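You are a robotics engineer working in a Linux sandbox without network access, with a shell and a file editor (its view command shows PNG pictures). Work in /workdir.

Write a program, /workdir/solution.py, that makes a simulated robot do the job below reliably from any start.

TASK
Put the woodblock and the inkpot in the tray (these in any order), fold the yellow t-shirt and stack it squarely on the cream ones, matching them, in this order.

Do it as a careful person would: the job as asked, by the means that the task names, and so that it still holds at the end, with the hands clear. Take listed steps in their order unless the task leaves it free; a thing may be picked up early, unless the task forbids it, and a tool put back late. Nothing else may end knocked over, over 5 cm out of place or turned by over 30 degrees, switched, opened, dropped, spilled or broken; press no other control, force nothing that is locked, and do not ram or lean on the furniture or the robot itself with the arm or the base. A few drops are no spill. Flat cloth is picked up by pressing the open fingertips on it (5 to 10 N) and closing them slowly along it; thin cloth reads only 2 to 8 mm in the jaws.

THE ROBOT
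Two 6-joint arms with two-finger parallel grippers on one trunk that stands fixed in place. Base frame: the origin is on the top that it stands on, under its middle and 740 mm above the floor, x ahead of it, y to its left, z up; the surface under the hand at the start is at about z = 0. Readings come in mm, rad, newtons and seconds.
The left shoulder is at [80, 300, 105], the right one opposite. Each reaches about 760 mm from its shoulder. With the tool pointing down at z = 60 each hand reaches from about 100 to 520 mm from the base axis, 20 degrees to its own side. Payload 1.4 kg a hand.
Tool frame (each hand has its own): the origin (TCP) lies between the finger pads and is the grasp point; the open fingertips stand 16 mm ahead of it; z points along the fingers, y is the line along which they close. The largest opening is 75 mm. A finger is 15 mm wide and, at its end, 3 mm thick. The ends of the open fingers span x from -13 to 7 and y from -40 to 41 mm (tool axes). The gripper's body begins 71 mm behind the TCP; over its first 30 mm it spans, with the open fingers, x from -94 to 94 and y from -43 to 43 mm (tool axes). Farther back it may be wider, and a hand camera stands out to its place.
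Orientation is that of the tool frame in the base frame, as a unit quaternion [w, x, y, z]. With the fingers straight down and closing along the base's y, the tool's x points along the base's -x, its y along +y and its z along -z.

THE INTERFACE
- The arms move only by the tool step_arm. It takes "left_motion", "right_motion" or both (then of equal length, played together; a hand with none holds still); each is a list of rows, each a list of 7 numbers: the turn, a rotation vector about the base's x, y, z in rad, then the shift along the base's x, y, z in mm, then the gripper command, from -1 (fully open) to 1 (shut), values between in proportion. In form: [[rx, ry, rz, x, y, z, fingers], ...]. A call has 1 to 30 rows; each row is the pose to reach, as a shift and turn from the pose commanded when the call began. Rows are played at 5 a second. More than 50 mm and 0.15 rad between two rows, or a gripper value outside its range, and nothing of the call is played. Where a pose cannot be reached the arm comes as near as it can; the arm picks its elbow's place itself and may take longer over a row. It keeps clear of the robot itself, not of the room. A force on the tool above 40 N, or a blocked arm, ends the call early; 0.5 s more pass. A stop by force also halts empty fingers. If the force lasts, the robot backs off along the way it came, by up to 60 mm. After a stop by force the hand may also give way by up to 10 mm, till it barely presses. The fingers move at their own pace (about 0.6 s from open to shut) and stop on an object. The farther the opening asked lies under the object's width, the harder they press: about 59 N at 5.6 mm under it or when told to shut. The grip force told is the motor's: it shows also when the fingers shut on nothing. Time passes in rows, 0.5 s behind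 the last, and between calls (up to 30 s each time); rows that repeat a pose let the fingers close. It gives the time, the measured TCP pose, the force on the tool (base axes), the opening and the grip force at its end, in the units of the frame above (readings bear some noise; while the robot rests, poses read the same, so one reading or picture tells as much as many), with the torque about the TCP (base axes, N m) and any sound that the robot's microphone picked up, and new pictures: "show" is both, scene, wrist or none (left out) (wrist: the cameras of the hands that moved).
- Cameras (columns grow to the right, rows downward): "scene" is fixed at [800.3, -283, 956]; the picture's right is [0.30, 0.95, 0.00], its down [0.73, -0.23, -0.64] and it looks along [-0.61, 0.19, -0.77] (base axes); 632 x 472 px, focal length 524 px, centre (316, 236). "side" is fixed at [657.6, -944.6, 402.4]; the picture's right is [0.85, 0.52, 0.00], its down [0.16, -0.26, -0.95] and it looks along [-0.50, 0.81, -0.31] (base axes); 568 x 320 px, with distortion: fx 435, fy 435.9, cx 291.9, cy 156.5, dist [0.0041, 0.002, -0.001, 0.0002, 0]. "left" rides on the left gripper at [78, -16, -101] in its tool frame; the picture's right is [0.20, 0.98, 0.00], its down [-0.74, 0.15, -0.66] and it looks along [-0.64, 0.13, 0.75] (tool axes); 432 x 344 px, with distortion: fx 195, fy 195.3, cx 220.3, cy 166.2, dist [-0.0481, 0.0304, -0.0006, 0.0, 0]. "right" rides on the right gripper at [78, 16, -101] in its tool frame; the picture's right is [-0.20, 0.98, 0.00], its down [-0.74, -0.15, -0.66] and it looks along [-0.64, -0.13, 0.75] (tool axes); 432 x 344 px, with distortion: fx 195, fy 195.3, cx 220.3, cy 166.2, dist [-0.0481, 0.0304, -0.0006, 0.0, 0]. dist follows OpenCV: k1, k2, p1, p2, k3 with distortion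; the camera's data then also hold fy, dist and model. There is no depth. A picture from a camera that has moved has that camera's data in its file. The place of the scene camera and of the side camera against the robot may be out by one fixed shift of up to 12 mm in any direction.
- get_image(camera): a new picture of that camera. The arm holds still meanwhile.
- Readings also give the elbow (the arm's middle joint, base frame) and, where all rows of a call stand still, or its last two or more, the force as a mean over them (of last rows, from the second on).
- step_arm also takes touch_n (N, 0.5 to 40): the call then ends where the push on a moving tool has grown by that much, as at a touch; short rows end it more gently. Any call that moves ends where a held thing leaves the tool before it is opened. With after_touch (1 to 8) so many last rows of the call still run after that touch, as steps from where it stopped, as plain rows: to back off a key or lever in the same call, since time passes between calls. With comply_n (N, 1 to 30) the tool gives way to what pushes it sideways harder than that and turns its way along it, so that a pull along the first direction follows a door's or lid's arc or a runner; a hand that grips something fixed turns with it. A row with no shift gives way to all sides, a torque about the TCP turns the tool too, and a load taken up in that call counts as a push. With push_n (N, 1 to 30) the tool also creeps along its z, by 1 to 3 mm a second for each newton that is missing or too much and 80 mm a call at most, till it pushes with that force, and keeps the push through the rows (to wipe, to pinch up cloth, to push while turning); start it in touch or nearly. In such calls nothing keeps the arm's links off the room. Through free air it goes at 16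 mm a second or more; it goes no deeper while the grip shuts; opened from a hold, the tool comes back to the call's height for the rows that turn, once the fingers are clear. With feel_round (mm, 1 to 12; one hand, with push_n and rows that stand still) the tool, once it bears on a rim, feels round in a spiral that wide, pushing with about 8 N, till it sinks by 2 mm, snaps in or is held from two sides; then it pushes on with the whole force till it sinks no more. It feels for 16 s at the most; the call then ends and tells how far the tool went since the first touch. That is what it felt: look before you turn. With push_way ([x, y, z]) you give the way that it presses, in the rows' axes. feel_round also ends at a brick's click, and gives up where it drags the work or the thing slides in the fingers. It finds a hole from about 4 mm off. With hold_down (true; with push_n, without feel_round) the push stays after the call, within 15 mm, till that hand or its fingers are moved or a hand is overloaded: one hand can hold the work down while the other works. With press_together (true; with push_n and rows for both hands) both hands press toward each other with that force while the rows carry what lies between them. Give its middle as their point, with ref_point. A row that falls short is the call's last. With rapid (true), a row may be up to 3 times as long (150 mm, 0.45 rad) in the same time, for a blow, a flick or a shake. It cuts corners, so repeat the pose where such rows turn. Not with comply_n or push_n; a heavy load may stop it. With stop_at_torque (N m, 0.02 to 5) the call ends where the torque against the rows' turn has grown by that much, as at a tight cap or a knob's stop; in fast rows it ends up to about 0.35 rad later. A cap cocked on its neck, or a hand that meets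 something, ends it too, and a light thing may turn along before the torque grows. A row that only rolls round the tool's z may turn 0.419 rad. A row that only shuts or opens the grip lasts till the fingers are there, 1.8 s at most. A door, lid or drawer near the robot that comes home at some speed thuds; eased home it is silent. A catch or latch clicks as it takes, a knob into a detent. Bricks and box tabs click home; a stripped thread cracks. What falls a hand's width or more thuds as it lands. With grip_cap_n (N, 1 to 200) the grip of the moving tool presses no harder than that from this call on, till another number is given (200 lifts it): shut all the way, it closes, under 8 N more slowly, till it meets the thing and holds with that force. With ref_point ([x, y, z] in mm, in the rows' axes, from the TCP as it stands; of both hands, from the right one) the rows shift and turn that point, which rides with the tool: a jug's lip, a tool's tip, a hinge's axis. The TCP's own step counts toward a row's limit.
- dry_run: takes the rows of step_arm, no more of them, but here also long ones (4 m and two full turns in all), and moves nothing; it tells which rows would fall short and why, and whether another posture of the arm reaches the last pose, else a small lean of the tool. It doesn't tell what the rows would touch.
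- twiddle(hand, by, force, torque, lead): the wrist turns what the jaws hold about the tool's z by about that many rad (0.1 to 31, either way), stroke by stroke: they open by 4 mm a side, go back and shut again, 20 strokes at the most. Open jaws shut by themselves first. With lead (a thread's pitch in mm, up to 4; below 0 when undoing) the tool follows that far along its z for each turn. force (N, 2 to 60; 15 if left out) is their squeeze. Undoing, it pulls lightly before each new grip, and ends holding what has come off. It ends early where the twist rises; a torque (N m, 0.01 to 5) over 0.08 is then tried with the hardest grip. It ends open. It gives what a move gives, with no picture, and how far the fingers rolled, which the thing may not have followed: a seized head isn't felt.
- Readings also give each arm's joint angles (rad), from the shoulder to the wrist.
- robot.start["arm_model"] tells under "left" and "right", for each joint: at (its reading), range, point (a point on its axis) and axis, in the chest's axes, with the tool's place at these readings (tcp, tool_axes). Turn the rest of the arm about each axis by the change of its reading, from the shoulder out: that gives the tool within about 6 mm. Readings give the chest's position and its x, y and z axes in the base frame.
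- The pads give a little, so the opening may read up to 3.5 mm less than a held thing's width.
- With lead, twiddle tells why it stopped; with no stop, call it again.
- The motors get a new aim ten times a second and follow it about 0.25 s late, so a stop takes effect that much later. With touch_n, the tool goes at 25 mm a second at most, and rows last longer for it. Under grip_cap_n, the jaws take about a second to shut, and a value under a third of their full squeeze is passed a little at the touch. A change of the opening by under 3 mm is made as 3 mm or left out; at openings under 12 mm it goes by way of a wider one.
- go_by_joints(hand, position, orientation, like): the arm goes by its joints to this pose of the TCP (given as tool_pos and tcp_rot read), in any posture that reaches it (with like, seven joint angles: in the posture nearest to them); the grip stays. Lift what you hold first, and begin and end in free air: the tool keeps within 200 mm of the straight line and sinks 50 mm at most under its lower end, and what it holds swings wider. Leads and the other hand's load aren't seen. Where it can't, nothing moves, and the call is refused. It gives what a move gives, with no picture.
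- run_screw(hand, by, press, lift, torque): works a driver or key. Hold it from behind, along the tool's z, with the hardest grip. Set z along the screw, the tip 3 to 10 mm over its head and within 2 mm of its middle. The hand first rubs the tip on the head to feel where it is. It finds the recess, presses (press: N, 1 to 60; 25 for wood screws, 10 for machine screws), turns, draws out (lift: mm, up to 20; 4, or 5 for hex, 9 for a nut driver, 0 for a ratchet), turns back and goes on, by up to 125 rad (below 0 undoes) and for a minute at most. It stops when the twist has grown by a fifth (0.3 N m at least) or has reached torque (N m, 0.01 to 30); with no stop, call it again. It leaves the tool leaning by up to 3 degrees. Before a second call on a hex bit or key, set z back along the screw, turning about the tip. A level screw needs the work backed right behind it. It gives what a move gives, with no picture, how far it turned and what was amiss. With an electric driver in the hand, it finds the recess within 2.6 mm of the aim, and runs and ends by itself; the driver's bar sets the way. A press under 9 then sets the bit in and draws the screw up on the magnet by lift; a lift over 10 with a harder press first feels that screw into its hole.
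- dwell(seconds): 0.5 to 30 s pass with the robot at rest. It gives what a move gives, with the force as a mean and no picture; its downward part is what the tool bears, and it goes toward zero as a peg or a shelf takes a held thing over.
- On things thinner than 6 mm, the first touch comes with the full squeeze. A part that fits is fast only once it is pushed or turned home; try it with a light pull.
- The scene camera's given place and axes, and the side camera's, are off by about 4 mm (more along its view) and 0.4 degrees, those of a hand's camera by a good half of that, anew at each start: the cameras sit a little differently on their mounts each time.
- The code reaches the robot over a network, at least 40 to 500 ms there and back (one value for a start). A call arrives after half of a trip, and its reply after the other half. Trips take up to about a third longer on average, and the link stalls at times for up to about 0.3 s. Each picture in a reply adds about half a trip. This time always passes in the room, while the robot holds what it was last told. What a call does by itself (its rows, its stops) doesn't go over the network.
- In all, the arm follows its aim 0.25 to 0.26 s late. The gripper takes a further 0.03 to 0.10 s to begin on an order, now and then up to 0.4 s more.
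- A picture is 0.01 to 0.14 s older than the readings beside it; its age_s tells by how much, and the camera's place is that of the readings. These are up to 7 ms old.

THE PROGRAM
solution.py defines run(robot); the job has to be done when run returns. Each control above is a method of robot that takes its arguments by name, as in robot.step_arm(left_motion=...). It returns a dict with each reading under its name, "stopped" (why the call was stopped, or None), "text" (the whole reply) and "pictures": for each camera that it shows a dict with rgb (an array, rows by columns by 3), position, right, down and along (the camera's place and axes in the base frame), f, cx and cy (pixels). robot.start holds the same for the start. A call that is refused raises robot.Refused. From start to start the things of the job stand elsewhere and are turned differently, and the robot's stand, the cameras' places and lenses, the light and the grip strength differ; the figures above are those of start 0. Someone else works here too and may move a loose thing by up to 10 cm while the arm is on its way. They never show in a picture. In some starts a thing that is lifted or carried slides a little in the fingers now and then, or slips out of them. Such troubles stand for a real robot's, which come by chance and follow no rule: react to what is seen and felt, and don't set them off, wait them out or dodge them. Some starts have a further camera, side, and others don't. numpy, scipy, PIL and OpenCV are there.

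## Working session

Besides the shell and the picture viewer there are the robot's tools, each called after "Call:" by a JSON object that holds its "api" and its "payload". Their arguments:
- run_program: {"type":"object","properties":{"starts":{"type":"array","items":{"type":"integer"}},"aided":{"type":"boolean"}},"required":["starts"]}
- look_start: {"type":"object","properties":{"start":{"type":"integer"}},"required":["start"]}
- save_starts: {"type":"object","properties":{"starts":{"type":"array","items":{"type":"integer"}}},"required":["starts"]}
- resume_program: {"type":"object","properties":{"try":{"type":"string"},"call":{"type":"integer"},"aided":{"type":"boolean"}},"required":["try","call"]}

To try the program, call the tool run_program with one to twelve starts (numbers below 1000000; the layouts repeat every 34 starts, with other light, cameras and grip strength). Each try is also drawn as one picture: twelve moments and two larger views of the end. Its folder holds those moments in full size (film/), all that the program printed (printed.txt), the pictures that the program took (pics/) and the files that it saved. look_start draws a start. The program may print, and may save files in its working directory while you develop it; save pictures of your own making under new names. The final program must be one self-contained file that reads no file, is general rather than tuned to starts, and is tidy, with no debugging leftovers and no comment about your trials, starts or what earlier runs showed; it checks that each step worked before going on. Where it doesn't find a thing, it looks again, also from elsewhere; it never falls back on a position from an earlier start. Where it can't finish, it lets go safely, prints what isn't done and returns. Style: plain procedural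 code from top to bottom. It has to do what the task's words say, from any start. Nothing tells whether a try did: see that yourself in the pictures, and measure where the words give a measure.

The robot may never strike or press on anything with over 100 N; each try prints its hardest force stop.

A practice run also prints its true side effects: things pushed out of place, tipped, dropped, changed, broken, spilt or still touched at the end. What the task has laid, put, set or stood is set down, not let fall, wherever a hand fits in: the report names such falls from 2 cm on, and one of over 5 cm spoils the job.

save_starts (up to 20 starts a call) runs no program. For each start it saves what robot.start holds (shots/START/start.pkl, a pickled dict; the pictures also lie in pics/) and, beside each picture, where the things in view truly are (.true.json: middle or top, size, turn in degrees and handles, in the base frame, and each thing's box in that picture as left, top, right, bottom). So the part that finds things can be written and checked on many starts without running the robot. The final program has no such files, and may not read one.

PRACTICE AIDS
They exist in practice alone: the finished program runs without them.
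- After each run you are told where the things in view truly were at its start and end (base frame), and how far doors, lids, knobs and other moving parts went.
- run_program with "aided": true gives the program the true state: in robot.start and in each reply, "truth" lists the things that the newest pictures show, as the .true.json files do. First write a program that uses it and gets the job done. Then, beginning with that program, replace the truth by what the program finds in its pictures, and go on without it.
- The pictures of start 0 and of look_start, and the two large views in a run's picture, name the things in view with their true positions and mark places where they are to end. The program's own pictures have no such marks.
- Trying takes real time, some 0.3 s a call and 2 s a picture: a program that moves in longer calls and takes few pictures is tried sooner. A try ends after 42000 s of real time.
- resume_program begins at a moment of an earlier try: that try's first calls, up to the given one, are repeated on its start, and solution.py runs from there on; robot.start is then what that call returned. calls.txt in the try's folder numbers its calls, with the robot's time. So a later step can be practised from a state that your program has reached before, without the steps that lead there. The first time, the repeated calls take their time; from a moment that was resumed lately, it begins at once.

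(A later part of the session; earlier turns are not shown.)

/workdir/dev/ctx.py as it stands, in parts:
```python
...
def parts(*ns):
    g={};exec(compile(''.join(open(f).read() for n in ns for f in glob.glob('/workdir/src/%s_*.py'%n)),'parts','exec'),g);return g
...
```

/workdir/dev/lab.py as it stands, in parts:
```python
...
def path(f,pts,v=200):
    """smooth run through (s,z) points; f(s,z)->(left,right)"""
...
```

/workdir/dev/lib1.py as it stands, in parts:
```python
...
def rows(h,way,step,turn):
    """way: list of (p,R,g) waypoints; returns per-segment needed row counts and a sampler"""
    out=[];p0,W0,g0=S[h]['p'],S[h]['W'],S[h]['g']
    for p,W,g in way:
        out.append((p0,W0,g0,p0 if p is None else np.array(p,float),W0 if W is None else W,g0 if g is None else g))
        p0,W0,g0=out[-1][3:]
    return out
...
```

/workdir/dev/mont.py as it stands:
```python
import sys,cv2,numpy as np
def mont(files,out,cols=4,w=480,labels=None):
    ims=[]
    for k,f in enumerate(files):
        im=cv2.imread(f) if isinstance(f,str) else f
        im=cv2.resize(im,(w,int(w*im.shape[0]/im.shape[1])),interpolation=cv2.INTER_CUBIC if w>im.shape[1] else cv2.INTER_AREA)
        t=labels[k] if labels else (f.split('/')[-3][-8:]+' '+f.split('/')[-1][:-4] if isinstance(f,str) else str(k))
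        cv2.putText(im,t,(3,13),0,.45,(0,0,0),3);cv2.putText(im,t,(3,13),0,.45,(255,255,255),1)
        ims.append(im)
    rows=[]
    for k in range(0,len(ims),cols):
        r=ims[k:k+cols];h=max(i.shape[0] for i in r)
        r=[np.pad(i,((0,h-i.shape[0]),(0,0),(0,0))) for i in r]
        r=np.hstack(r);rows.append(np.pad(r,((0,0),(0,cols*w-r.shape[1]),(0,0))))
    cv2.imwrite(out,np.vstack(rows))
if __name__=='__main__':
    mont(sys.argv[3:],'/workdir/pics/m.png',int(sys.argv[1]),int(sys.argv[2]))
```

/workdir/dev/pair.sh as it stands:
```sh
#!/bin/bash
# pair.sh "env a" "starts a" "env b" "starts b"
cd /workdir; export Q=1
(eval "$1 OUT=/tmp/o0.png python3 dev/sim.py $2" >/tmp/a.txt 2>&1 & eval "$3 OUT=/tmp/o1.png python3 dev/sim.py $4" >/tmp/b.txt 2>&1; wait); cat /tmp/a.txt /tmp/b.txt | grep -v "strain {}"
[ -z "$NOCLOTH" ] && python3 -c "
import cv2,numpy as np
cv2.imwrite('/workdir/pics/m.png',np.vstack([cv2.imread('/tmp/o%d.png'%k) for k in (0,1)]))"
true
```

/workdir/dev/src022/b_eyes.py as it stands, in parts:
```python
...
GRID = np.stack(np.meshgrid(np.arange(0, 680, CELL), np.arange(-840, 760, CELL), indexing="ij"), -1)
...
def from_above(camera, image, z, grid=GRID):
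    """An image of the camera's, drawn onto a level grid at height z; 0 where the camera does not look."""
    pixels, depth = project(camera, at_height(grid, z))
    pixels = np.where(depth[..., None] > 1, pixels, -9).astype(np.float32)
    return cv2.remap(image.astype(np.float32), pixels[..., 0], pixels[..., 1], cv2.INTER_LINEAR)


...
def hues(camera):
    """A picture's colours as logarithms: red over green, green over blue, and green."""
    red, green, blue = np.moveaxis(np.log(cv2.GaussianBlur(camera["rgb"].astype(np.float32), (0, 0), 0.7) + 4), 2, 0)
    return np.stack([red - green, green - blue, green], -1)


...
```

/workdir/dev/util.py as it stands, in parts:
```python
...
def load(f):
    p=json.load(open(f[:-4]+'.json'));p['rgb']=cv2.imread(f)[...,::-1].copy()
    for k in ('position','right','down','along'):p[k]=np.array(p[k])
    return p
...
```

```bash
cd /workdir && cat src/c_hands.py src/d_things.py src/f_run.py
```

```text
# ---------------------------------------------------------------- moves of the hands

TRAVEL, HOVER = 140.0, 36.0


def here(hand):
    """Where a hand stands, as a waypoint."""
    return np.array([*tip_of(hand), attitude_of(hand)[0]])


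def holds(hand):
    """Whether a hand is shut on something."""
    return now["opening"][hand] == 0 and now[hand + "_grip_width"] > 0.5


def swing(hand, goal, yaw, opening):
    """Waypoints up to the height of travel and round the arm's base to goal."""
    start = here(hand)
    start[2] = max(start[2], TRAVEL)
    polar = [(np.linalg.norm(point[:2] - BASE[hand][:2]), radial(hand, point), point[2], roll - radial(hand, point))
             for point, roll in ((start, start[3]), (np.asarray(goal), yaw))]
    return [start] + [(*(BASE[hand][:2] + r * unit(heading)), z, heading + roll, opening)
                      for r, heading, z, roll in np.linspace(*polar, 4)[1:]]


def hidden(balls, points):
    """Which of the points an arm hides from the scene camera."""
    rays = points - now["scene"]["position"]
    rays /= np.linalg.norm(rays, axis=1, keepdims=True)
    centres = balls - now["scene"]["position"]
    return ((centres ** 2).sum(1) - (rays @ centres.T) ** 2 < (RADII + 15) ** 2).any(1)


def parking(hand, points):
    """Waypoints to the nearest place where an arm hides least of these points."""
    options = []
    for heading in range(-105, 61, 15) if hand == "right" else range(-30, 61, 15):
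        for radius in (220, 380) if heading <= 30 else (220,):
            tip = np.array([*(BASE[hand][:2] + radius * unit(heading)), 170])
            strain, balls = arm_shape(hand, tip, attitude(heading, 10, 0))
            cost = hidden(balls, points).mean() + np.linalg.norm(tip - tip_of(hand)) / 8000
            options.append((cost + strain / 10 + (abs(tip[1]) < 140), heading, *tip))
    _, heading, *tip = min(options)
    return swing(hand, tip, heading, now["opening"][hand])


def clear_view(frame, length, width, z):
    """The scene camera's picture of a rectangle, taken with the arms out of the way; of two if one will not do."""
    points = at_height([placed(frame, a * length, b * width) for a in np.linspace(-0.5, 0.5, 9)
                        for b in np.linspace(-0.5, 0.5, 9)], z)
    pictures = []
    while len(pictures) < 2 and len(points) > 4:
        move({hand: parking(hand, points) for hand in HANDS}, 600, show="scene")
        pictures.append(look("scene"))
        points = points[hidden(balls_of("left"), points) | hidden(balls_of("right"), points)]
    first, last = pictures[0], pictures[-1]
    return first | {key: np.where(first["free"], first[key], last[key]) for key in ("warm", "golden", "bright", "free")}


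def views(frame, length, width, z):
    """Pictures of a rectangle, as many as it takes: the scene camera's, then a hand's from several places."""
    yield clear_view(frame, length, width, z)
    hand = "left" if frame[1] > -100 else "right"
    radius = np.clip(np.linalg.norm(frame[:2] - BASE[hand][:2]) - 90, 210, 380)
    for heading in radial(hand, frame) + np.array([0, -20, 20]):
        spot = (*(BASE[hand][:2] + radius * unit(heading)), 230)
        move(giving_way({hand: swing(hand, spot, heading, 75)}), 500, wait=1, show="wrist")
        yield look(hand)


def locate(name, frame, length, width, misses=()):
    """The frame of a rigid thing that is expected in or near a rectangle."""
    for camera in views(frame, length, width, 20):
        found = find(name, camera, misses=misses)
        if found is not None:
            return found
    raise Trouble(f"the {name} is nowhere to be seen")


def let_go(hands, opening, **options):
    """Opens the fingers and draws them back and up; a tilted hand rises so that its lower finger does not dig in."""
    rows = {}
    for hand in hands:
        tip, axes, width = tip_of(hand), tool_axes(hand), now[hand + "_grip_width"]
        lift = (opening - width) / 2 * abs(axes[2, 1])
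        rows[hand] = [(tip - back * axes[:, 2] + [0, 0, rise + lift], axes, width + share * (opening - width))
                      for back, rise, share in ((0, 0, 0.6), (0, 0, 1), (12, 3, 1), (25, 20, 1))]
    play(rows, **options)


def giving_way(ways):
    """The ways, and one for the other hand: if it holds cloth, it stays and may tilt; else it steps aside if near."""
    for hand, outward in zip(HANDS, (1, -1)):
        if hand not in ways and holds(hand):
            return ways | {hand: [tip_of(hand)]}
        if hand not in ways:
            edge = max(outward * point[1] for point in ways[OTHER[hand]]) + 260
            if outward * tip_of(hand)[1] < edge:
                return ways | {hand: swing(hand, (290, outward * max(edge + 30, 300), 170), 0, now["opening"][hand])}
    return ways


def hover(points, yaws, z, opening, **wishes):
    """Brings open hands just over their points, each with the easiest of its yaws; returns their leans."""
    _, yaws, leans = best_grips({hand: grip_options(hand, (*points[hand], z), yaws[hand], wishes.get(hand, 0))
                                 for hand in points})
    ways = {hand: swing(hand, (*point, 110 + z / 2), yaws[hand], opening) + [(*point, z + HOVER, yaws[hand], opening)]
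            for hand, point in points.items()}
    move(giving_way(ways), 500, leans, wait=1, show="wrist")
    return leans


def pinch(points, z, leans, opening, widths, force, nudges):
    """Presses the open fingertips on the cloth and shuts them.

    A hand that holds less or more than widths tries again, shifted by the first or the second of its nudges.
    """
    for tries_left in (2, 1, 0):
        aims = {}
        for hand, point in points.items():
            # A leaning hand slides forward as it presses.
            aim = point - leans[hand] / 4 * unit(here(hand)[3])
            aims[hand] = [(*aim, max(tip_of(hand)[2], z + 25), here(hand)[3], opening), (*aim, z + 7)]
        move(giving_way(aims), 100, {hand: leans[hand] for hand in points})
        play({hand: [(tip_of(hand), tool_axes(hand), share * opening) for share in (1, 1, 1, 0.6, 0.25, 0)]
              for hand in points}, push_n=force, push_way=[0, 0, -1])
        if now["stopped"]:
            play({hand: [(tip_of(hand), tool_axes(hand), 0)] for hand in points})
        held = {hand: now[hand + "_grip_width"] for hand in points}
        now.setdefault("notes", []).append(("held", held))  # dev
        points = {hand: point + nudges[hand][int(held[hand] > widths[1])] for hand, point in points.items()
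                  if held[hand] < 1.1 or tries_left and not widths[0] <= held[hand] <= widths[1]}
        if not points:
            return
        let_go(points, opening)
        force = 10
    raise Trouble("the fingers do not get hold of the shirt")


def carry(ways, speed, **options):
    """Moves hands that hold the shirt, and makes sure that they still do."""
    move(ways, speed, **options)
    if not all(holds(hand) or now["opening"][hand] > 0 for hand in ways):
        raise Trouble("the shirt has slipped out of the fingers")


def upright(hand, waypoint):
    """The lean with which a hand can end level at a waypoint; none where that would strain the arm."""
    cost, _, leans = best_grips({hand: grip_options(hand, waypoint[:3], [(waypoint[3], 0)])})
    return leans if cost < 1.5 else {}


def reach(frame, hand, along, radius):
    """How far to the left of a frame's axis, so far along it, a hand is at this radius from its arm's base."""
    base = in_frame(frame, BASE[hand])
    return base[1] + np.sqrt(max(radius ** 2 - (along - base[0]) ** 2, 0))


# ---------------------------------------------------------------- the things that go in the tray

# How high above its foot each thing is gripped, and how far it is lifted to pass over the tray's rim.
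GRIP_HEIGHT = {"inkpot": 15.0, "woodblock": 5.0}
LIFT = {"inkpot": 54.0, "woodblock": 49.0}
# The open fingers' outline (tool axes, from their tips) about as high up as the pile's top.
FINGER_OUTLINE = np.array([[x, y, -42] for x in (7, -48) for y in (-56, 0, 56)], float)


def grip_for(name, frame, pile):
    """The easiest yaw and lean for the left hand to take a thing with, clear of the pile."""
    if name == "inkpot":
        yaws = [(radial("left", frame) + roll, 0) for roll in range(-105, 106, 15)]
    else:
        the_long_way = [(yaw, 0.6) for yaw, _ in yaws_for("left", frame, frame[2], 0)]
        yaws = yaws_for("left", frame, frame[2] + 90, 0) + the_long_way
    options = []
    for each in yaws:
        for cost, yaw, lean, _ in grip_options("left", (*frame[:2], GRIP_HEIGHT[name]), [each]):
            outline = in_frame(pile, frame[:2] + FINGER_OUTLINE @ attitude(yaw, lean, 0)[:2].T)
            room = (abs(outline) - [PILE_LENGTH / 2, PILE_WIDTH / 2]).max(1).min()
            options.append((cost + barrier(room, 15, 0), yaw, lean))
    return min(options)[1:]


def pick_up(name, frame, pile):
    """Closes in on a thing under the left hand's camera and grips it. Tells whether it holds it."""
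    yaw, lean = grip_for(name, frame, pile)
    way, height = swing("left", (*frame[:2], TRAVEL), yaw, 75), 62.0
    aside = {"right": swing("right", (280, -330, 170), 0, 75)} if tip_of("right")[1] > -280 else {}
    for _ in range(6):
        move(aside | {"left": way + [(*frame[:2], height, yaw)]}, 500, {"left": lean}, wait=1, show="wrist")
        aside = {}
        seen = find(name, look("left"), (tip_of("left"), 130))
        if seen is None:
            return False
        askew = 0 if name == "inkpot" else wrap(2 * (seen[2] - frame[2])) / 2
        steady = np.linalg.norm(seen[:2] - frame[:2]) < (25 if height > 30 else 10) and abs(askew) < 12
        if steady and height < 30:
            play({"left": [(tip_of("left"), tool_axes("left"), 0)] * 2}, grip_cap_n=40)
            return 28 < now["left_grip_width"] < 54
        frame = seen
        if steady:
            yaw += askew
            way, height = [(*frame[:2], 55, yaw)], GRIP_HEIGHT[name]
        else:
            yaw, lean = grip_for(name, frame, pile)
            way, height = [(*tip_of("left")[:2], 75), (*frame[:2], 75, yaw)], 62.0
    return False


def set_down(name, across, pile):
    """Carries what the left hand holds low over the table, and sets it in the tray so far from its middle."""
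    start, held_lean, tray = tip_of("left"), attitude_of("left")[1], now["tray"]
    corner = placed(tray, 15, max(140, in_frame(tray, placed(pile, -PILE_LENGTH / 2, PILE_WIDTH / 2))[1] + 56))
    low = start[2] + (25 if in_frame(tray, start)[1] > 130 else LIFT[name])
    way = [(*start[:2], low - 12), (*start[:2], low), (*(corner + 0.25 * (start[:2] - corner)), low)]
    for tries_left in (2, 1, 0):
        slot = placed(tray, 0, across)
        options = grip_options("left", (*slot, start[2] + 30), yaws_for("left", slot, tray[2] + 90, 10))
        _, yaw, lean, _ = min(options, key=lambda option: option[0] + ((option[2] - held_lean) / 25) ** 2)
        high = start[2] + LIFT[name] + 24 * abs(np.sin(np.radians(lean - held_lean)))
        way += [(*corner, high, yaw)] if way else []
        move({"left": way + [(*slot, high, yaw)]}, 160, {"left": lean}, wait=1, show="wrist")
        if "left the tool" in now["text"] or now["left_grip_width"] < 28:
            break
        seen = find("tray", look("left"), (tip_of("left"), 160))
        if seen is None:
            move({"left": [(*corner, high), (*start[:2], low), start]}, 160, {"left": held_lean}, wait=1)
            break
        steady, way = np.linalg.norm(seen[:2] - tray[:2]) < 35, []
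        tray = now["tray"] = seen
        if steady or not tries_left:
            slot = placed(tray, 0, across)
            move({"left": [(*slot, high), (*slot, high - LIFT[name] + TRAY_FLOOR)]}, 80, {"left": lean}, wait=1)
            break
    let_go(["left"], max(now["left_grip_width"], 36) + 13, show="wrist")


def stow(name, across, pile):
    """Puts a thing in the tray, so far from its middle. Returns how far from there it is seen to lie."""
    misses = []
    frame = find(name, now["overview"])
    for _ in range(7):
        if frame is None:
            frame = locate(name, np.array([*placed(pile, -40, 200), pile[2]]), 380, 340, misses)
        if (abs(in_frame(now["tray"], frame)) < [24, 72]).all():
            return in_frame(now["tray"], frame)[1]
        if pick_up(name, frame, pile):
            set_down(name, across, pile)
            frame = find(name, look("left"), (placed(now["tray"], 0, across), 35), TRAY_FLOOR)
        else:
            misses += [frame] if now["opening"]["left"] else []
            let_go(["left"], 75)
            frame = None
        if frame is None:
            now["tray"] = locate("tray", now["tray"], 140, 240)
    raise Trouble(f"the {name} could not be put in the tray")


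# ---------------------------------------------------------------- the board that bears the tray and the pile

# How far from the tray the loaded board balances when it is pushed.
BALANCE, BALANCE_WITH_SHIRT = 104.0, 122.0


def survey(tray):
    """Looks over the board round this frame. Returns the frames of the tray and the pile."""
    now["overview"] = clear_view((*placed(tray, 130, 60), 0), 380, 420, 30)
    seen = find("tray", now["overview"])
    tray = now["tray"] = locate("tray", tray, 200, 300) if seen is None else seen
    pile = find("pile", now["overview"], (placed(tray, 190, 0), 150))
    return tray, locate("pile", (*placed(tray, 190, 0), 0), 300, 300) if pile is None else pile


def board_under(tray, balance):
    """The board's frame, at the point where it balances."""
    return np.array([*placed(tray, balance, 0), tray[2]])


def push_board(board, goal, extra):
    """Pushes the board by its side with shut fingers, one stroke toward goal and extra beyond. Returns that stroke."""
    along, across = in_frame(board, goal)
    way, whole = np.sign(across), abs(across) + extra
    length = whole / np.ceil(whole / 125)
    forward = np.clip(along / abs(across), -0.27, 0.27) * unit(board[2]) + way * unit(board[2] + 90)
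    # The board goes only a little slantwise, so on a long way it is steered toward its goal.
    bearing = wrap(heading_of(goal[:2] - board[:2]) - 90 * way)
    heading = goal[2] + np.clip(np.clip(goal[2], bearing - 5, bearing + 5) - goal[2], -whole / 25, whole / 25)
    steer = np.clip(280 * (heading - board[2]) / length, -10, 22)
    touch = placed(board, way * steer, 0) - BOARD_WIDTH / 2 * forward
    corners = touch + np.outer([-52, 0, length, length - 28], forward)
    # The hand is tilted away from the pile, and its fingertips glide on the table.
    poses = list(product(HANDS, (0, -10, 10, 20)))
    costs = [abs(lean) / 50 + sum(arm_shape(hand, tip, attitude(board[2], lean, 15 * way))[0]
                                  for tip in at_height(corners[::2], HOVER)) for hand, lean in poses]
    hand, lean = poses[np.argmin(costs)]
    axes = attitude(board[2], lean, 15 * way)
    way_in = swing(hand, (*corners[0], 110), board[2], 0) + [(*corners[0], PILE_TOP + 15)]
    move(giving_way({hand: way_in}), 500, {hand: lean})
    play(soften({hand: [(tip, axes, 0) for tip in at_height([corners[0]] * 5, [50, 36, 24, 13, 5])]}))
    is_down = tip_of(hand)[2] < 20 and not now["stopped"]
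    if is_down:
        legs = [np.linspace(a, b, count) for a, b, count in zip(corners, corners[1:], (5, int(length / 7) + 2, 3))]
        spots = at_height(np.vstack([corners[0], *legs]), tip_of(hand)[2])
        play({hand: [(tip, tool_axes(hand), 0) for tip in spots]}, push_n=1, push_way=[0, 0, -1])
    play({hand: [(tip_of(hand) + [0, 0, rise], tool_axes(hand), rise / 2) for rise in (15, 45)]})
    now.setdefault("notes", []).append(("push", hand, lean, min(costs), length * forward))  # dev
    return length * forward * is_down


def slide_board(tray, balance, may_overshoot=False):
    """Slides the board till the tray on it stands at this frame."""
    goal, board = board_under(tray, balance), board_under(now["tray"], balance)
    extra, first = 14, in_frame(board, goal)[1]
    for _ in range(10):
        lack = in_frame(board, goal)[1]
        if abs(lack) < 20 or may_overshoot and lack * first < 0:
            return
        stroke = push_board(board, goal, extra)
        now["tray"] = locate("tray", now["tray"] + [*stroke, 0], 140, 260)
        before, board = board, board_under(now["tray"], balance)
        # The fingers fall short by about as much on each stroke.
        extra = np.clip(np.linalg.norm(stroke) - abs(in_frame(before, board)[1]), 0, 60)
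        now.setdefault("notes", []).append(("slid", in_frame(board, goal), board[2] - goal[2]))  # dev
    raise Trouble("the board does not slide to its place")


def bring_near(frames, room):
    """Slides the board, by room at most, till the right hand reaches across the pile, the first of the frames on it.

    Returns these frames as they lie then.
    """
    slant = np.clip(-10, frames[0][2] - 12, frames[0][2])
    lack = min(room, -reach(np.append(placed(frames[0], -42, 68), slant), "right", 0, 485))
    if lack < 45:
        return frames
    before = now["tray"] = locate("tray", now["tray"], 140, 240)
    slide_board(before + [*(lack * unit(slant - 90)), 0], BALANCE, may_overshoot=True)
    return [np.append(placed(now["tray"], *in_frame(before, frame)), frame[2] + now["tray"][2] - before[2])
            for frame in frames]


# ---------------------------------------------------------------- the job

def put_down():
    """Lowers whatever the hands still hold onto what lies below, and lets go."""
    ways = {}
    for hand in filter(holds, HANDS):
        along, across = in_frame(now["tray"], tip_of(hand))
        low = 15 + (abs(across) < 130) * (PILE_TOP if along > 60 else TRAY_FLOOR)
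        ways[hand] = [(*tip_of(hand)[:2], min(tip_of(hand)[2], low))]
    if ways:
        move(ways, 150)
        let_go(ways, 65)


def stack_shirt(tray, pile):
    """Folds the shirt in half and then on both sides, on the pile; a far board is moved over for that, and back."""
    room = -in_frame(tray, find_cuff())[1] - BOARD_WIDTH / 2 - 195
    try:
        bring_near([pile], room)
        pile = survey(now["tray"])[1]
        shift, offsets = sight_pile(pile)
        tray, pile, now["tray"], now["scene shift"] = tray + shift, pile + shift, now["tray"] + shift, shift
        target = np.append(placed(pile, -LENGTH / 2 - 10, -SHIFT), pile[2])
        now.setdefault("notes", []).append(("target", target, PILE_TOP, 1))  # dev
        take_shoulders(see_collar(drag_out(pile)), target, pile)
        pile, collar = bring_near([pile, halve(target)], np.inf)
        middle, sags = take_side(collar, halved_length(collar), offsets)
        fold_sides(middle, pile, offsets, sags)
        pat(pile)
        wrong = flaws(pile)
    finally:
        put_down()
        slide_board(tray, BALANCE_WITH_SHIRT)
    if wrong:
        raise Trouble(f"the shirt is not neat: {', '.join(wrong)}")


def run(robot):
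    """Does the job, or prints what is left of it."""
    now.update(robot.start, robot=robot, scene=robot.start["pictures"]["scene"], opening=dict.fromkeys(HANDS, 75.0))
    now["table"] = {name: table_hues(robot.start["pictures"][name]) for name in ("scene", *HANDS)}
    now["scene shift"] = np.zeros(3)
    left_to_do = ["put the inkpot in the tray", "put the woodblock in the tray", "fold and stack the shirt"]
    try:
        tray = find("tray", look("scene"))
        pile = survey(locate("tray", np.array([250, 100, 0]), 300, 600) if tray is None else tray)[1]
        across = -40
        for name in ("inkpot", "woodblock"):
            across = np.copysign(40, -stow(name, across, pile))
            left_to_do.pop(0)
        play({"left": [(tip_of("left") + [0, 0, 10], tool_axes("left"), 60)]}, grip_cap_n=200)
        stack_shirt(*survey(now["tray"]))
    except (Trouble, robot.Refused) as trouble:
        put_down()
        print(f"Stopped: {trouble}. Not done: {'; '.join(left_to_do)}.")
```

```bash
cd /workdir && cat dev/t52.py; ls -la /tmp/R.pkl; python3 dev/t52.py 2>&1 | tail -60; cat dev/t48.py; cat dev/chk.sh
```

```text
"""more observables per try, added to /tmp/R.pkl"""
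import sys;sys.path.insert(0,'/workdir/dev')
from ctx import *
import pickle
g=parts('a','b','c','e');globals().update({k:v for k,v in g.items() if k[0]!='_'})
R=pickle.load(open('/tmp/R.pkl','rb'))
for r in R:
    i=r['i'];run=[int(p.split('/')[-1][:3]) for p in glob.glob('/workdir/runs/02[012]_start%d'%i)][0];L=util.log(run,i);N=lambda k:[x for e in L for x in e.get('notes',[]) if x[0]==k]
    def tips(n):
        for e in L[:n+1]: now.update({k:v for k,v in e['r'].items() if k!='cams'})
        return {h:tip_of(h) for h in HANDS}
    def pile(n): return pose([x for e in L[:n+1] for x in e['r'].get('truth') or [] if x['name'].startswith('folded') and x['centre'][2]>30][-1])
    H=[n for n,e in enumerate(L) if e['tag']=='halve.carry' and 'left_tool_pos' in e['r']];t=tips(H[-1]);P=pile(H[-1]);mid=in_frame(P,(t['left']+t['right'])/2)
    k=[n for n,e in enumerate(L) if n>H[-1] and e['tag'].startswith(('halved_length','take_side')) and util.yel(e)][0];y=util.yel(L[k]);P2=pile(k);nk=in_frame(P2,y['neck']);oc=in_frame(P2,y['own_corners'])
    r.update(hna=nk[0]-mid[0],hnv=nk[1]-mid[1],hh0=oc[0,0]-nk[0],hh1=oc[1,0]-nk[0],hv0=oc[0,1]-nk[1],hv1=oc[1,1]-nk[1],ln=np.median(N('lengths')[0][1][:3]))
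    aim={x[1]:x for x in N('aim')};col=N('lengths')[0][2];f=[n for n,e in enumerate(L) if e['tag']=='fold_sides.carry' and 'left_tool_pos' in e['r']];t=tips(f[0]-1)
    r.update(pv=in_frame(P2,t['right'])[1]-nk[1],pvl=in_frame(P2,t['left'])[1]-nk[1],pa=in_frame(P2,t['right'])[0]-nk[0],aimr=aim['right'][3][0]-aim['right'][2][0],aiml=aim['left'][3][0]-aim['left'][2][0])
    t=tips(f[0]);y=util.yel(L[f[0]]);r['dneck']=np.linalg.norm(np.array(y['neck'])-t['right']);r['ny']=(in_frame(P2,y['neck'])-in_frame(P2,t['right']))[1]
    t=tips(f[-1]);r['qv']=in_frame(P2,t['right'])[1];r['qvl']=in_frame(P2,t['left'])[1]
    E=N('end')[0];r.update(lo=E[1][1],hi=E[2][1],lo0=E[1][0],hi0=E[2][0])
    c2=N('collar2');r['c2a'],r['c2v']=c2[1][2];s=[n for n,e in enumerate(L) if e['tag']=='take_shoulders.pinch' and e['args'].get('push_n')][0];r['zs']=tips(s)['right'][2]
    s=[n for n,e in enumerate(L) if e['tag']=='drag_out.pinch' and e['args'].get('push_n')][0];r['zc']=tips(s)['right'][2];r['lay']=i%34
K='i lay er zr zc zs hna hnv hh0 hh1 hv0 hv1 ln aimr aiml pa pv pvl nkz ny qv qvl nv lo hi lo0 hi0'.split();print(*['%4s'%k for k in K])
for r in sorted(R,key=lambda r:r['er']): print(*['%4.0f'%r[k] for k in K])
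pickle.dump(R,open('/tmp/R.pkl','wb'))
-rw-r--r-- 1 agent agent 31196 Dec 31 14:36 /tmp/R.pkl
   i  lay   er   zr   zc   zs  hna  hnv  hh0  hh1  hv0  hv1   ln aimr aiml   pa   pv  pvl  nkz   ny   qv  qvl   nv   lo   hi  lo0  hi0
 328   22  -12   -2    3    4  -27   16   46   65  -94  133  234    3   12   67   76   85  -54   10   60   72   11  -88   93 -121  112
 292   20  -12   -4    2    2  -23   15   55   40 -145  140  232    9   12   85   77   80  -58   -3   55   60    1  -91   87 -100  117
 281    9  -12   -5    4    2   96   79   17   47  -95   75  234    0   -2  -62   17   25  -33   12   56   61   20 -110   92  -93  145
 338   32  -10   -1    3    1  -13   11   22   43 -119  138  230   16    0   63   91   80  -69   -7   61   68   -9  -90  102  -81  124
 310    4  -10   -3    0   -1  -11   23   21   29 -118  129  226  -15   13   44   70   69  -36    4   61   59   13  -94   84 -101  112
 309    3   -8   -1    3    0  -34   17   94   54 -110  114  236   -2    0   66   75   76  -49    7   64   70   11  -88   94 -112  118
 273    1   -7    1    3    1  -29   14   72   38  -73  137  226   -6   13   60   83   83  -54   -7   61   63   14  -85   85 -110  110
 315    9   -6   -3    5    2  -12    9   39   44  -63  144  226    2   12   59   82   82  -75    8   61   67   -2  -82   90  -97  118
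 311    5   -6    0    5   -0  -33    9   43   58 -102  139  230   -8   10   60   78   91  -52   11   66   74    7  -78   84 -104  120
 320   14   -6    0    3    3  -35   12   90   51 -119  136  228   -4   13   67   77   91  -64    6   65   74    7  -86  102 -125  105
 361   21   -4    0    5    2  -11   11   49   53 -132  117  240   16    8   58   86   85  -71  -13   50   55  -25 -100   78 -115  107
 278    6   -4   -1    5    5  -25    8   59   26 -116  138  222   -4   10   60   89   87  -62   -9   63   71    3 -105   91  -93  110
 324   18   -3    1    2    2  -29    5   81   62 -129  124  230    1    0   66   93   86  -83   -3   65   73  -11  -91  103 -106  105
 336   30   -3   -1    3    1  -31   14   58   37 -122  135  234   -8   12   62   79   74  -59    1   67   66   11  -95   90 -100  117
 323   17   -3   -0    3    1  -28    9   62   35  -92  129  220   -1    7   62   79   88  -54    2   67   76    9  -89   93 -107   99
 274    2   -2    3    5    1  -30    5   51   51 -101  154  228   -5   14   56   90   89  -74    8   65   61  -14 -100   84 -109  117
 318   12   -2   -1    2    3  -27   18   71   45  -90  135  230   -8   20   58   79   75  -62    7   67   64    8  -89   91 -107  118
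 327   21   -2    0    5    1  -23   18   56   47 -120  140  248    4    4   60   79   80  -58    8   62   61   -6 -104   76 -106  113
 288   16   -1    1    4    1  -31   -4   77   60 -104  156  234    2   16   71   96   97  -75  -11   66   72  -17  -89   88 -112  108
 329   23    1   -0    6    1  -29   -2   84   54  -61  151  216   -5    0   65   99   87  -76   -0   71   68   -5  -78   93 -117   96
 331   25    1    1    4   -0  -28   -0   55   51  -82  145  220   -7    7   58   93   90  -61   -6   72   77   16  -88   91 -108  106
 321   15    2    1    2    2  -32    4   71   65  -72  140  232  -15    8   55   93   89  -66   10   69   75    2  -90   82 -100  115
 339   33    3    1    3    5  -30    4  126   26  -98  130  214   -9   19   63   94   89  -76    2   70   74    0  -79   89 -113  112
 330   24    3    1    3    3  -26   15   44   39  -83  139  226  -10   10   68   87   78  -64   -5   69   71   10  -79   95  -91  167
 298   26    4    5    3   -0  -21    0   64   34  -76  149  226  -13    4   46   97   92  -76   -3   67   62  -11  -89   97 -107  116
 306    0    5    3    3   -0  -31    2   98   57 -105  157  236   -7   16   59   92   93  -70    8   73   64    4  -77   91 -120  116
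 334   28   10    5    5    2  -29   -1   41   47  -83  159  212  -12   12   56  105   93  -79   -5   77   71   -1 -108   99 -102  109
 319   13   16    9    2    3  -17  -10   39   42  -75  162  218    0    6   52  125   94 -105  -22   88   75  -11  -90  101 -107  118
 313    7   16    9    7    1  -26    6   53   37  -86  137  218   -9    0   59  115   78 -102  -15   84   68   -9  -81  103 -107  118
 337   31   22   10    5    3  -36  -11   21   84  -42  164  254    6    0   74  112  105  -75    4   60   65   -3 -120   62  -73  148
 291   19   25    9   -0    2  -25  -15   21   88  -49  152  228  -12    8   63  122  107  -95   -2   89   84    1  -80  100  -85  120
 283   11   25    6   -3    4  -20   -8   18   79  -47  158  214   -6   23   50  122   97  -96  -11   88   66  -12  -84   72 -110  121
 333   27   34    9    6    3  -24   -7   34   79  -46  150  230  -21   22   54  118   89 -100    7   67   62  -14  -81   83  -99  175
"""sightings: error against the truth, the hand's miss of its goal, picture age. RUN:ids"""
import sys;sys.path.insert(0,'/workdir/dev')
from ctx import *
np.set_printoptions(precision=0,suppress=True,linewidth=220,legacy='1.25')
g=parts('a','b','c','e');globals().update({k:v for k,v in g.items() if k[0]!='_'})
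for spec in sys.argv[1:]:
  run,ids=spec.split(':');run=int(run)
  for i in map(int,ids.split(',')):
    L=util.log(run,i);T=None;out=[]
    for k,e in enumerate(L):
        for x in e['r'].get('truth') or []:
            if x['name'].startswith('folded') and x['centre'][2]>30: T=pose(x)
        for n in e.get('notes',[]):
            if n[0]=='sight':
                at(g,run,i,k);h=n[1];sc=n[3];fit=pile_beside(h,sc);goal=placed(sc,80 if h=='left' else -60,71);err=in_frame(T,fit)
                d=fit[:2]-T[:2];rd=radial(h,goal)
                out.append('%s err%s rad/tan%s miss%s att%s r%d age%.2f'%(h[0],err,np.array([d@unit(rd),d@unit(rd+90)]),tip_of(h)-[*goal,66],np.array(attitude_of(h))-[rd,0,0],np.linalg.norm(goal-BASE[h][:2]),e['r']['cams'][h].get('age_s',-1)))
    sg=[x[1] for e in L for x in e.get('notes',[]) if x[0]=='sags']
    print(i,'scene',in_frame(T0,sc) if (T0:=T) is not None else '',*out,{k[0]:round(v) for k,v in sg[0].items()} if sg else '')
#!/bin/bash
# chk.sh "starts a" "starts b": planner check without cloth
S='SET="find_collar=lambda s,g,d,h,b:(1,g);inside_edge=lambda s,p,i,n,d:p;flaws=lambda p:[];end_of=lambda s,h,r,n=None:np.array(TRUTH[\"yellow t-shirt\"][\"own_corners\"][2][:2])+[-5,12.]"'
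NOCLOTH=1 dev/pair.sh "$S" "$1" "$S" "$2"
```

```bash
cd /workdir && ls; ls tries 2>/dev/null | head -30; cat dev/t53.py; ls shots | wc -l
```

```text
dev
pics
runs
shots
solution.py
src
start0
truths.txt
"""colours in the sightings: pile top, table, board"""
import sys;sys.path.insert(0,'/workdir/dev')
from ctx import *
np.set_printoptions(precision=2,suppress=True,linewidth=220,legacy='1.25')
g=parts('a','b','c','e');globals().update({k:v for k,v in g.items() if k[0]!='_'})
for spec in sys.argv[1:]:
  run,ids=spec.split(':');run=int(run)
  for i in map(int,ids.split(',')):
    L=util.log(run,i);out=[]
    for k,e in enumerate(L):
        for x in e['r'].get('truth') or []:
            if x['name'].startswith('folded') and x['centre'][2]>30: T=pose(x)
        for n in e.get('notes',[]):
            if n[0]=='sight':
                at(g,run,i,k);h=n[1];c=look(h);a=60 if h=='left' else -50;H=np.stack([c['warm'],c['golden'],c['bright']],-1)
                def med(u,v,z,s=12): m=pixels_in(c,at_height([placed(T,a+u+p*s,v+q*s) for p,q in 2*SQUARE],z))*c['free']>0;return np.median(H[m],0) if m.any() else np.full(3,np.nan)
                out+=[h[0],med(0,40,48,25),med(0,160,0)]
    print(i,*out)
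34
```

```bash
cd /workdir && cat dev/ctx.py | head -60; cat dev/util.py | head -60; ls runs | wc -l; ls runs/022_start337 runs/022_start337/pics | head -30
```

```text
"""the program's functions, with the readings of a logged call"""
import sys;sys.path.insert(0,'/workdir/dev');import util,numpy as np,cv2,glob
from mont import mont
def prog(f='/workdir/solution.py'):
    g={};exec(compile(open(f).read(),f,'exec'),g);return g
def parts(*ns):
    g={};exec(compile(''.join(open(f).read() for n in ns for f in glob.glob('/workdir/src/%s_*.py'%n)),'parts','exec'),g);return g
def begin(g,s):
    now=g['now'];now.clear();now.update(s);now['opening']={'left':75.,'right':75.};now['scene']=s['pictures']['scene']
    if 'table_hues' in g: now['table']={c:g['table_hues'](s['pictures'][c]) for c in('scene','left','right')};now['scene shift']=np.zeros(3)
def pic(run,i,L,n,cam):
    fs=sorted(glob.glob(f'/workdir/runs/{run:03d}_start{i}/pics/*_{cam}.png'));k=sum(cam in e['r']['cams'] for e in L[:n])
    return dict(L[n]['r']['cams'][cam],rgb=cv2.imread(fs[k])[...,::-1].copy())
def at(g,run,i,tag,k=-1):
    """sets now[] to the state after that call; returns the log entry"""
    L=util.log(run,i);idx=tag if isinstance(tag,int) else [n for n,e in enumerate(L) if e['tag']==tag and (e['r']['cams'] or 'left_tool_pos' in e['r'])][k];now=g['now']
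    begin(g,dict(L[0]['r'],pictures={c:pic(run,i,L,0,c) for c in L[0]['r']['cams']}))
    for e in L[:idx+1]: now.update({a:b for a,b in e['r'].items() if a!='cams'})
    now['pictures']={c:pic(run,i,L,idx,c) for c in L[idx]['r']['cams']};now['opening']=L[idx].get('opening');now.update(L[idx].get('state',{}));return L[idx]
def pose(x,k=90): return np.array([*x['centre'][:2],x['yaw']%180-k])
import pickle,json,numpy as np,cv2
def proj(p,P):
    d=np.asarray(P,float)-np.array(p['position']);x=d@p['right'];y=d@p['down'];z=d@p['along']
    x,y=x/z,y/z
    if p.get('dist') is not None:
        k1,k2,p1,p2,k3=p['dist'];r=x*x+y*y;s=1+k1*r+k2*r*r+k3*r**3
        x,y=x*s+2*p1*x*y+p2*(r+2*x*x),y*s+p1*(r+2*y*y)+2*p2*x*y
    return np.stack([p['f']*x+p['cx'],p.get('fy',p['f'])*y+p['cy']],-1)
def start(i): return pickle.load(open(f'/workdir/shots/{i%34}/start.pkl','rb'))
def things(i):
    T={}
    for c in ['side','left','right','scene']:
        for x in json.load(open(f'/workdir/shots/{i%34}/pics/000_{c}.true.json'))['things']:
            n=x['name']
            if n=='tray' and 'top' in x: n='traytop'
            if n.startswith('folded'): n='cream%d'%(x['centre'][2]>30)
            T[n]=x
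    return T
def load(f):
    p=json.load(open(f[:-4]+'.json'));p['rgb']=cv2.imread(f)[...,::-1].copy()
    for k in ('position','right','down','along'):p[k]=np.array(p[k])
    return p
import glob
def topview(p,x0=0,x1=620,y0=-800,y1=200,z=3,s=1.):
    X,Y=np.meshgrid(np.arange(x0,x1,s),np.arange(y0,y1,s),indexing='ij')
    uv=proj(p,np.stack([X,Y,z+0*X],-1)).astype(np.float32)
    return cv2.remap(p['rgb'][...,::-1].copy(),uv[...,0],uv[...,1],cv2.INTER_CUBIC)
def log(run,i): return pickle.load(open(f'/workdir/runs/{run:03d}_start{i}/log.pkl','rb'))
def pics(run,i,tag,cam):
    """files of the pictures that camera took in calls with this tag"""
    L=log(run,i);fs=sorted(glob.glob(f'/workdir/runs/{run:03d}_start{i}/pics/*_{cam}.png'))
    tags=[e['tag'] for e in L if cam in e['r']['cams']]
    return [f for f,t in zip(fs,tags) if t==tag]
def yel(e): return ([x for x in e['r'].get('truth') or [] if x['name'].startswith('yel')] or [None])[0]
def crop(p,P,mm,n=480):
    u=proj(p,P);s=np.dot(np.array(P)-p['position'],p['along'])/p['f'];k=n/(mm/s)
    return cv2.warpAffine(p['rgb'][...,::-1].copy(),np.array([[k,0,n/2-k*u[0]],[0,k,n/2-k*u[1]]]),(n,n),flags=cv2.INTER_CUBIC)
229
runs/022_start337:
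calls.txt
film
film.png
log.pkl
pics
printed.txt
solution.py

runs/022_start337/pics:
000_left.json
000_left.png
000_right.json
000_right.png
000_scene.json
000_scene.png
000_side.json
000_side.png
001_scene.json
001_scene.png
002_left.json
002_left.png
003_left.json
003_left.png
006_left.json
006_left.png
009_left.json
009_left.png
010_left.json
010_left.png
```

```bash
cd /workdir && cat > dev/t55.py <<'E'
"""table reference colour: old rule against new ones, on the first pictures of all runs"""
import sys;sys.path.insert(0,'/workdir/dev')
from ctx import *
np.set_printoptions(precision=2,suppress=True,linewidth=220,legacy='1.25')
g=parts('a','b');globals().update({k:v for k,v in g.items() if k[0]!='_'})
seen=set();rows=[]
for d in sorted(glob.glob('/workdir/runs/0*_start*'))+sorted(glob.glob('/workdir/shots/*')):
    i=int(d.split('start')[-1].split('/')[-1])
    if i in seen or not glob.glob(d+'/pics/000_left.png'): continue
    seen.add(i)
    for c in ('scene','left','right'):
        p=util.load(d+'/pics/000_%s.png'%c);s=from_above(p,hues(p),0.0,GRID[50:235:3,210:720:3]).reshape(-1,3);ok=abs(s[:,:2]-[-0.03,0.12]).max(1)<0.2
        old=s[ok&(s[:,2]>4.3)];new=s[ok&(s[:,2]>3.2)]
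        rows.append((i,c,len(old),len(new),np.median(old,0),np.median(new,0)))
print(len(rows))
for c in ('scene','left','right'):
    R=[r for r in rows if r[1]==c];print(c,'bright',np.percentile([r[5][2] for r in R],[0,2,10,50,90,100]),'n',np.percentile([r[3] for r in R],[0,2,50]))
    for r in sorted(R,key=lambda r:-abs(r[4]-r[5]).max())[:8]: print('  ',*r)
E
python3 dev/t55.py
```

```text
471
scene bright [4.59 4.64 4.72 4.85 5.02 5.11] n [7128.   7734.76 9108.  ]
   321 scene 6800 8612 [-0.03  0.1   4.89] [-0.03  0.1   4.74]
   120 scene 6686 8617 [-0.05  0.14  4.73] [-0.05  0.14  4.63]
   14 scene 7103 8947 [-0.02  0.17  4.72] [-0.01  0.17  4.64]
   319 scene 6632 7729 [-0.05  0.1   4.88] [-0.04  0.1   4.8 ]
   288 scene 7408 9001 [-0.06  0.12  4.77] [-0.05  0.12  4.7 ]
   298 scene 8110 9618 [-0.07  0.09  4.91] [-0.07  0.09  4.85]
   320 scene 7460 8987 [-0.01  0.14  4.87] [-0.01  0.14  4.81]
   28 scene 7342 9335 [-0.03  0.11  4.73] [-0.03  0.11  4.67]
left bright [4.18 4.53 4.67 4.86 5.05 5.19] n [1468.   1641.44 1834.  ]
   337 left 373 1754 [0.05 0.15 4.78] [-0.04  0.15  4.18]
   29 left 1004 1637 [-0.04  0.13  4.93] [0.   0.13 4.78]
   267 left 984 1582 [-0.02  0.11  4.95] [0.01 0.12 4.82]
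   180 left 1164 1805 [-0.02  0.12  4.77] [-0.01  0.12  4.63]
   214 left 1151 1791 [-0.01  0.13  4.75] [0.   0.13 4.62]
   282 left 1234 1821 [-0.04  0.14  4.94] [-0.03  0.15  4.81]
   248 left 1243 1847 [-0.07  0.11  4.92] [-0.05  0.11  4.8 ]
   199 left 1012 1604 [-0.01  0.16  4.92] [0.02 0.16 4.81]
right bright [4.31 4.42 4.58 4.77 4.93 5.09] n [ 650.    674.72 1329.  ]
   212 right 999 1230 [-0.04  0.08  4.76] [-0.04  0.08  4.57]
   280 right 943 1192 [-0.05  0.14  4.72] [-0.05  0.14  4.55]
   180 right 423 829 [-0.03  0.14  4.46] [-0.03  0.15  4.31]
   39 right 1062 1310 [-0.06  0.12  4.64] [-0.06  0.12  4.5 ]
   246 right 966 1200 [-0.01  0.17  4.71] [-0.01  0.17  4.57]
   178 right 992 1207 [-0.07  0.11  4.69] [-0.06  0.11  4.56]
   193 right 1144 1321 [-0.05  0.15  4.76] [-0.05  0.15  4.64]
   10 right 476 790 [-0.01  0.1   4.47] [-0.01  0.11  4.35]
```

```bash
cd /workdir && sed -i 's/new=s\[ok&(s\[:,2\]>3.2)\]/new=s[ok\&(s[:,2]>3)];new=new[new[:,2]>np.median(new[:,2])-0.4]/' dev/t55.py && python3 dev/t55.py
```

```text
471
scene bright [4.62 4.69 4.77 4.9  5.05 5.16] n [5739.  6408.8 7525. ]
   201 scene 8260 7561 [-0.    0.13  5.11] [-0.    0.13  5.14]
   106 scene 7891 7277 [0.01 0.16 5.02] [0.01 0.16 5.04]
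   310 scene 8054 7378 [0.   0.14 5.03] [0.   0.14 5.06]
   200 scene 7288 6600 [-0.03  0.12  5.09] [-0.03  0.12  5.11]
   17 scene 7880 7217 [-0.    0.18  5.03] [-0.    0.18  5.05]
   315 scene 8212 7456 [-0.04  0.07  5.09] [-0.04  0.07  5.11]
   242 scene 7608 7171 [0.04 0.18 4.99] [0.04 0.18 5.01]
   336 scene 8533 7867 [-0.1   0.06  5.01] [-0.1   0.06  5.03]
left bright [4.19 4.54 4.71 4.88 5.06 5.2 ] n [ 928.  1003.8 1705. ]
   337 left 373 1599 [0.05 0.15 4.78] [-0.04  0.15  4.19]
   261 left 1366 1642 [0.02 0.17 4.5 ] [0.02 0.17 4.46]
   221 left 1531 1814 [-0.05  0.14  4.46] [-0.05  0.14  4.44]
   28 left 1654 1779 [-0.01  0.14  4.55] [-0.01  0.14  4.53]
   57 left 1784 1645 [-0.04  0.14  5.08] [-0.04  0.14  5.09]
   94 left 1765 1702 [-0.08  0.1   4.78] [-0.08  0.1   4.79]
   33 left 1742 1843 [-0.03  0.17  4.62] [-0.03  0.17  4.61]
   215 left 1679 1528 [0.01 0.16 5.01] [0.01 0.16 5.02]
right bright [4.34 4.45 4.61 4.79 4.94 5.1 ] n [ 554.    570.12 1173.  ]
   180 right 423 714 [-0.03  0.14  4.46] [-0.03  0.14  4.34]
   10 right 476 701 [-0.01  0.1   4.47] [-0.01  0.1   4.38]
   212 right 999 1097 [-0.04  0.08  4.76] [-0.04  0.08  4.67]
   280 right 943 1043 [-0.05  0.14  4.72] [-0.05  0.14  4.65]
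   39 right 1062 1183 [-0.06  0.12  4.64] [-0.06  0.12  4.57]
   112 right 576 709 [-0.03  0.09  4.51] [-0.02  0.09  4.45]
   246 right 966 1041 [-0.01  0.17  4.71] [-0.01  0.17  4.65]
   178 right 992 1066 [-0.07  0.11  4.69] [-0.07  0.11  4.65]
```

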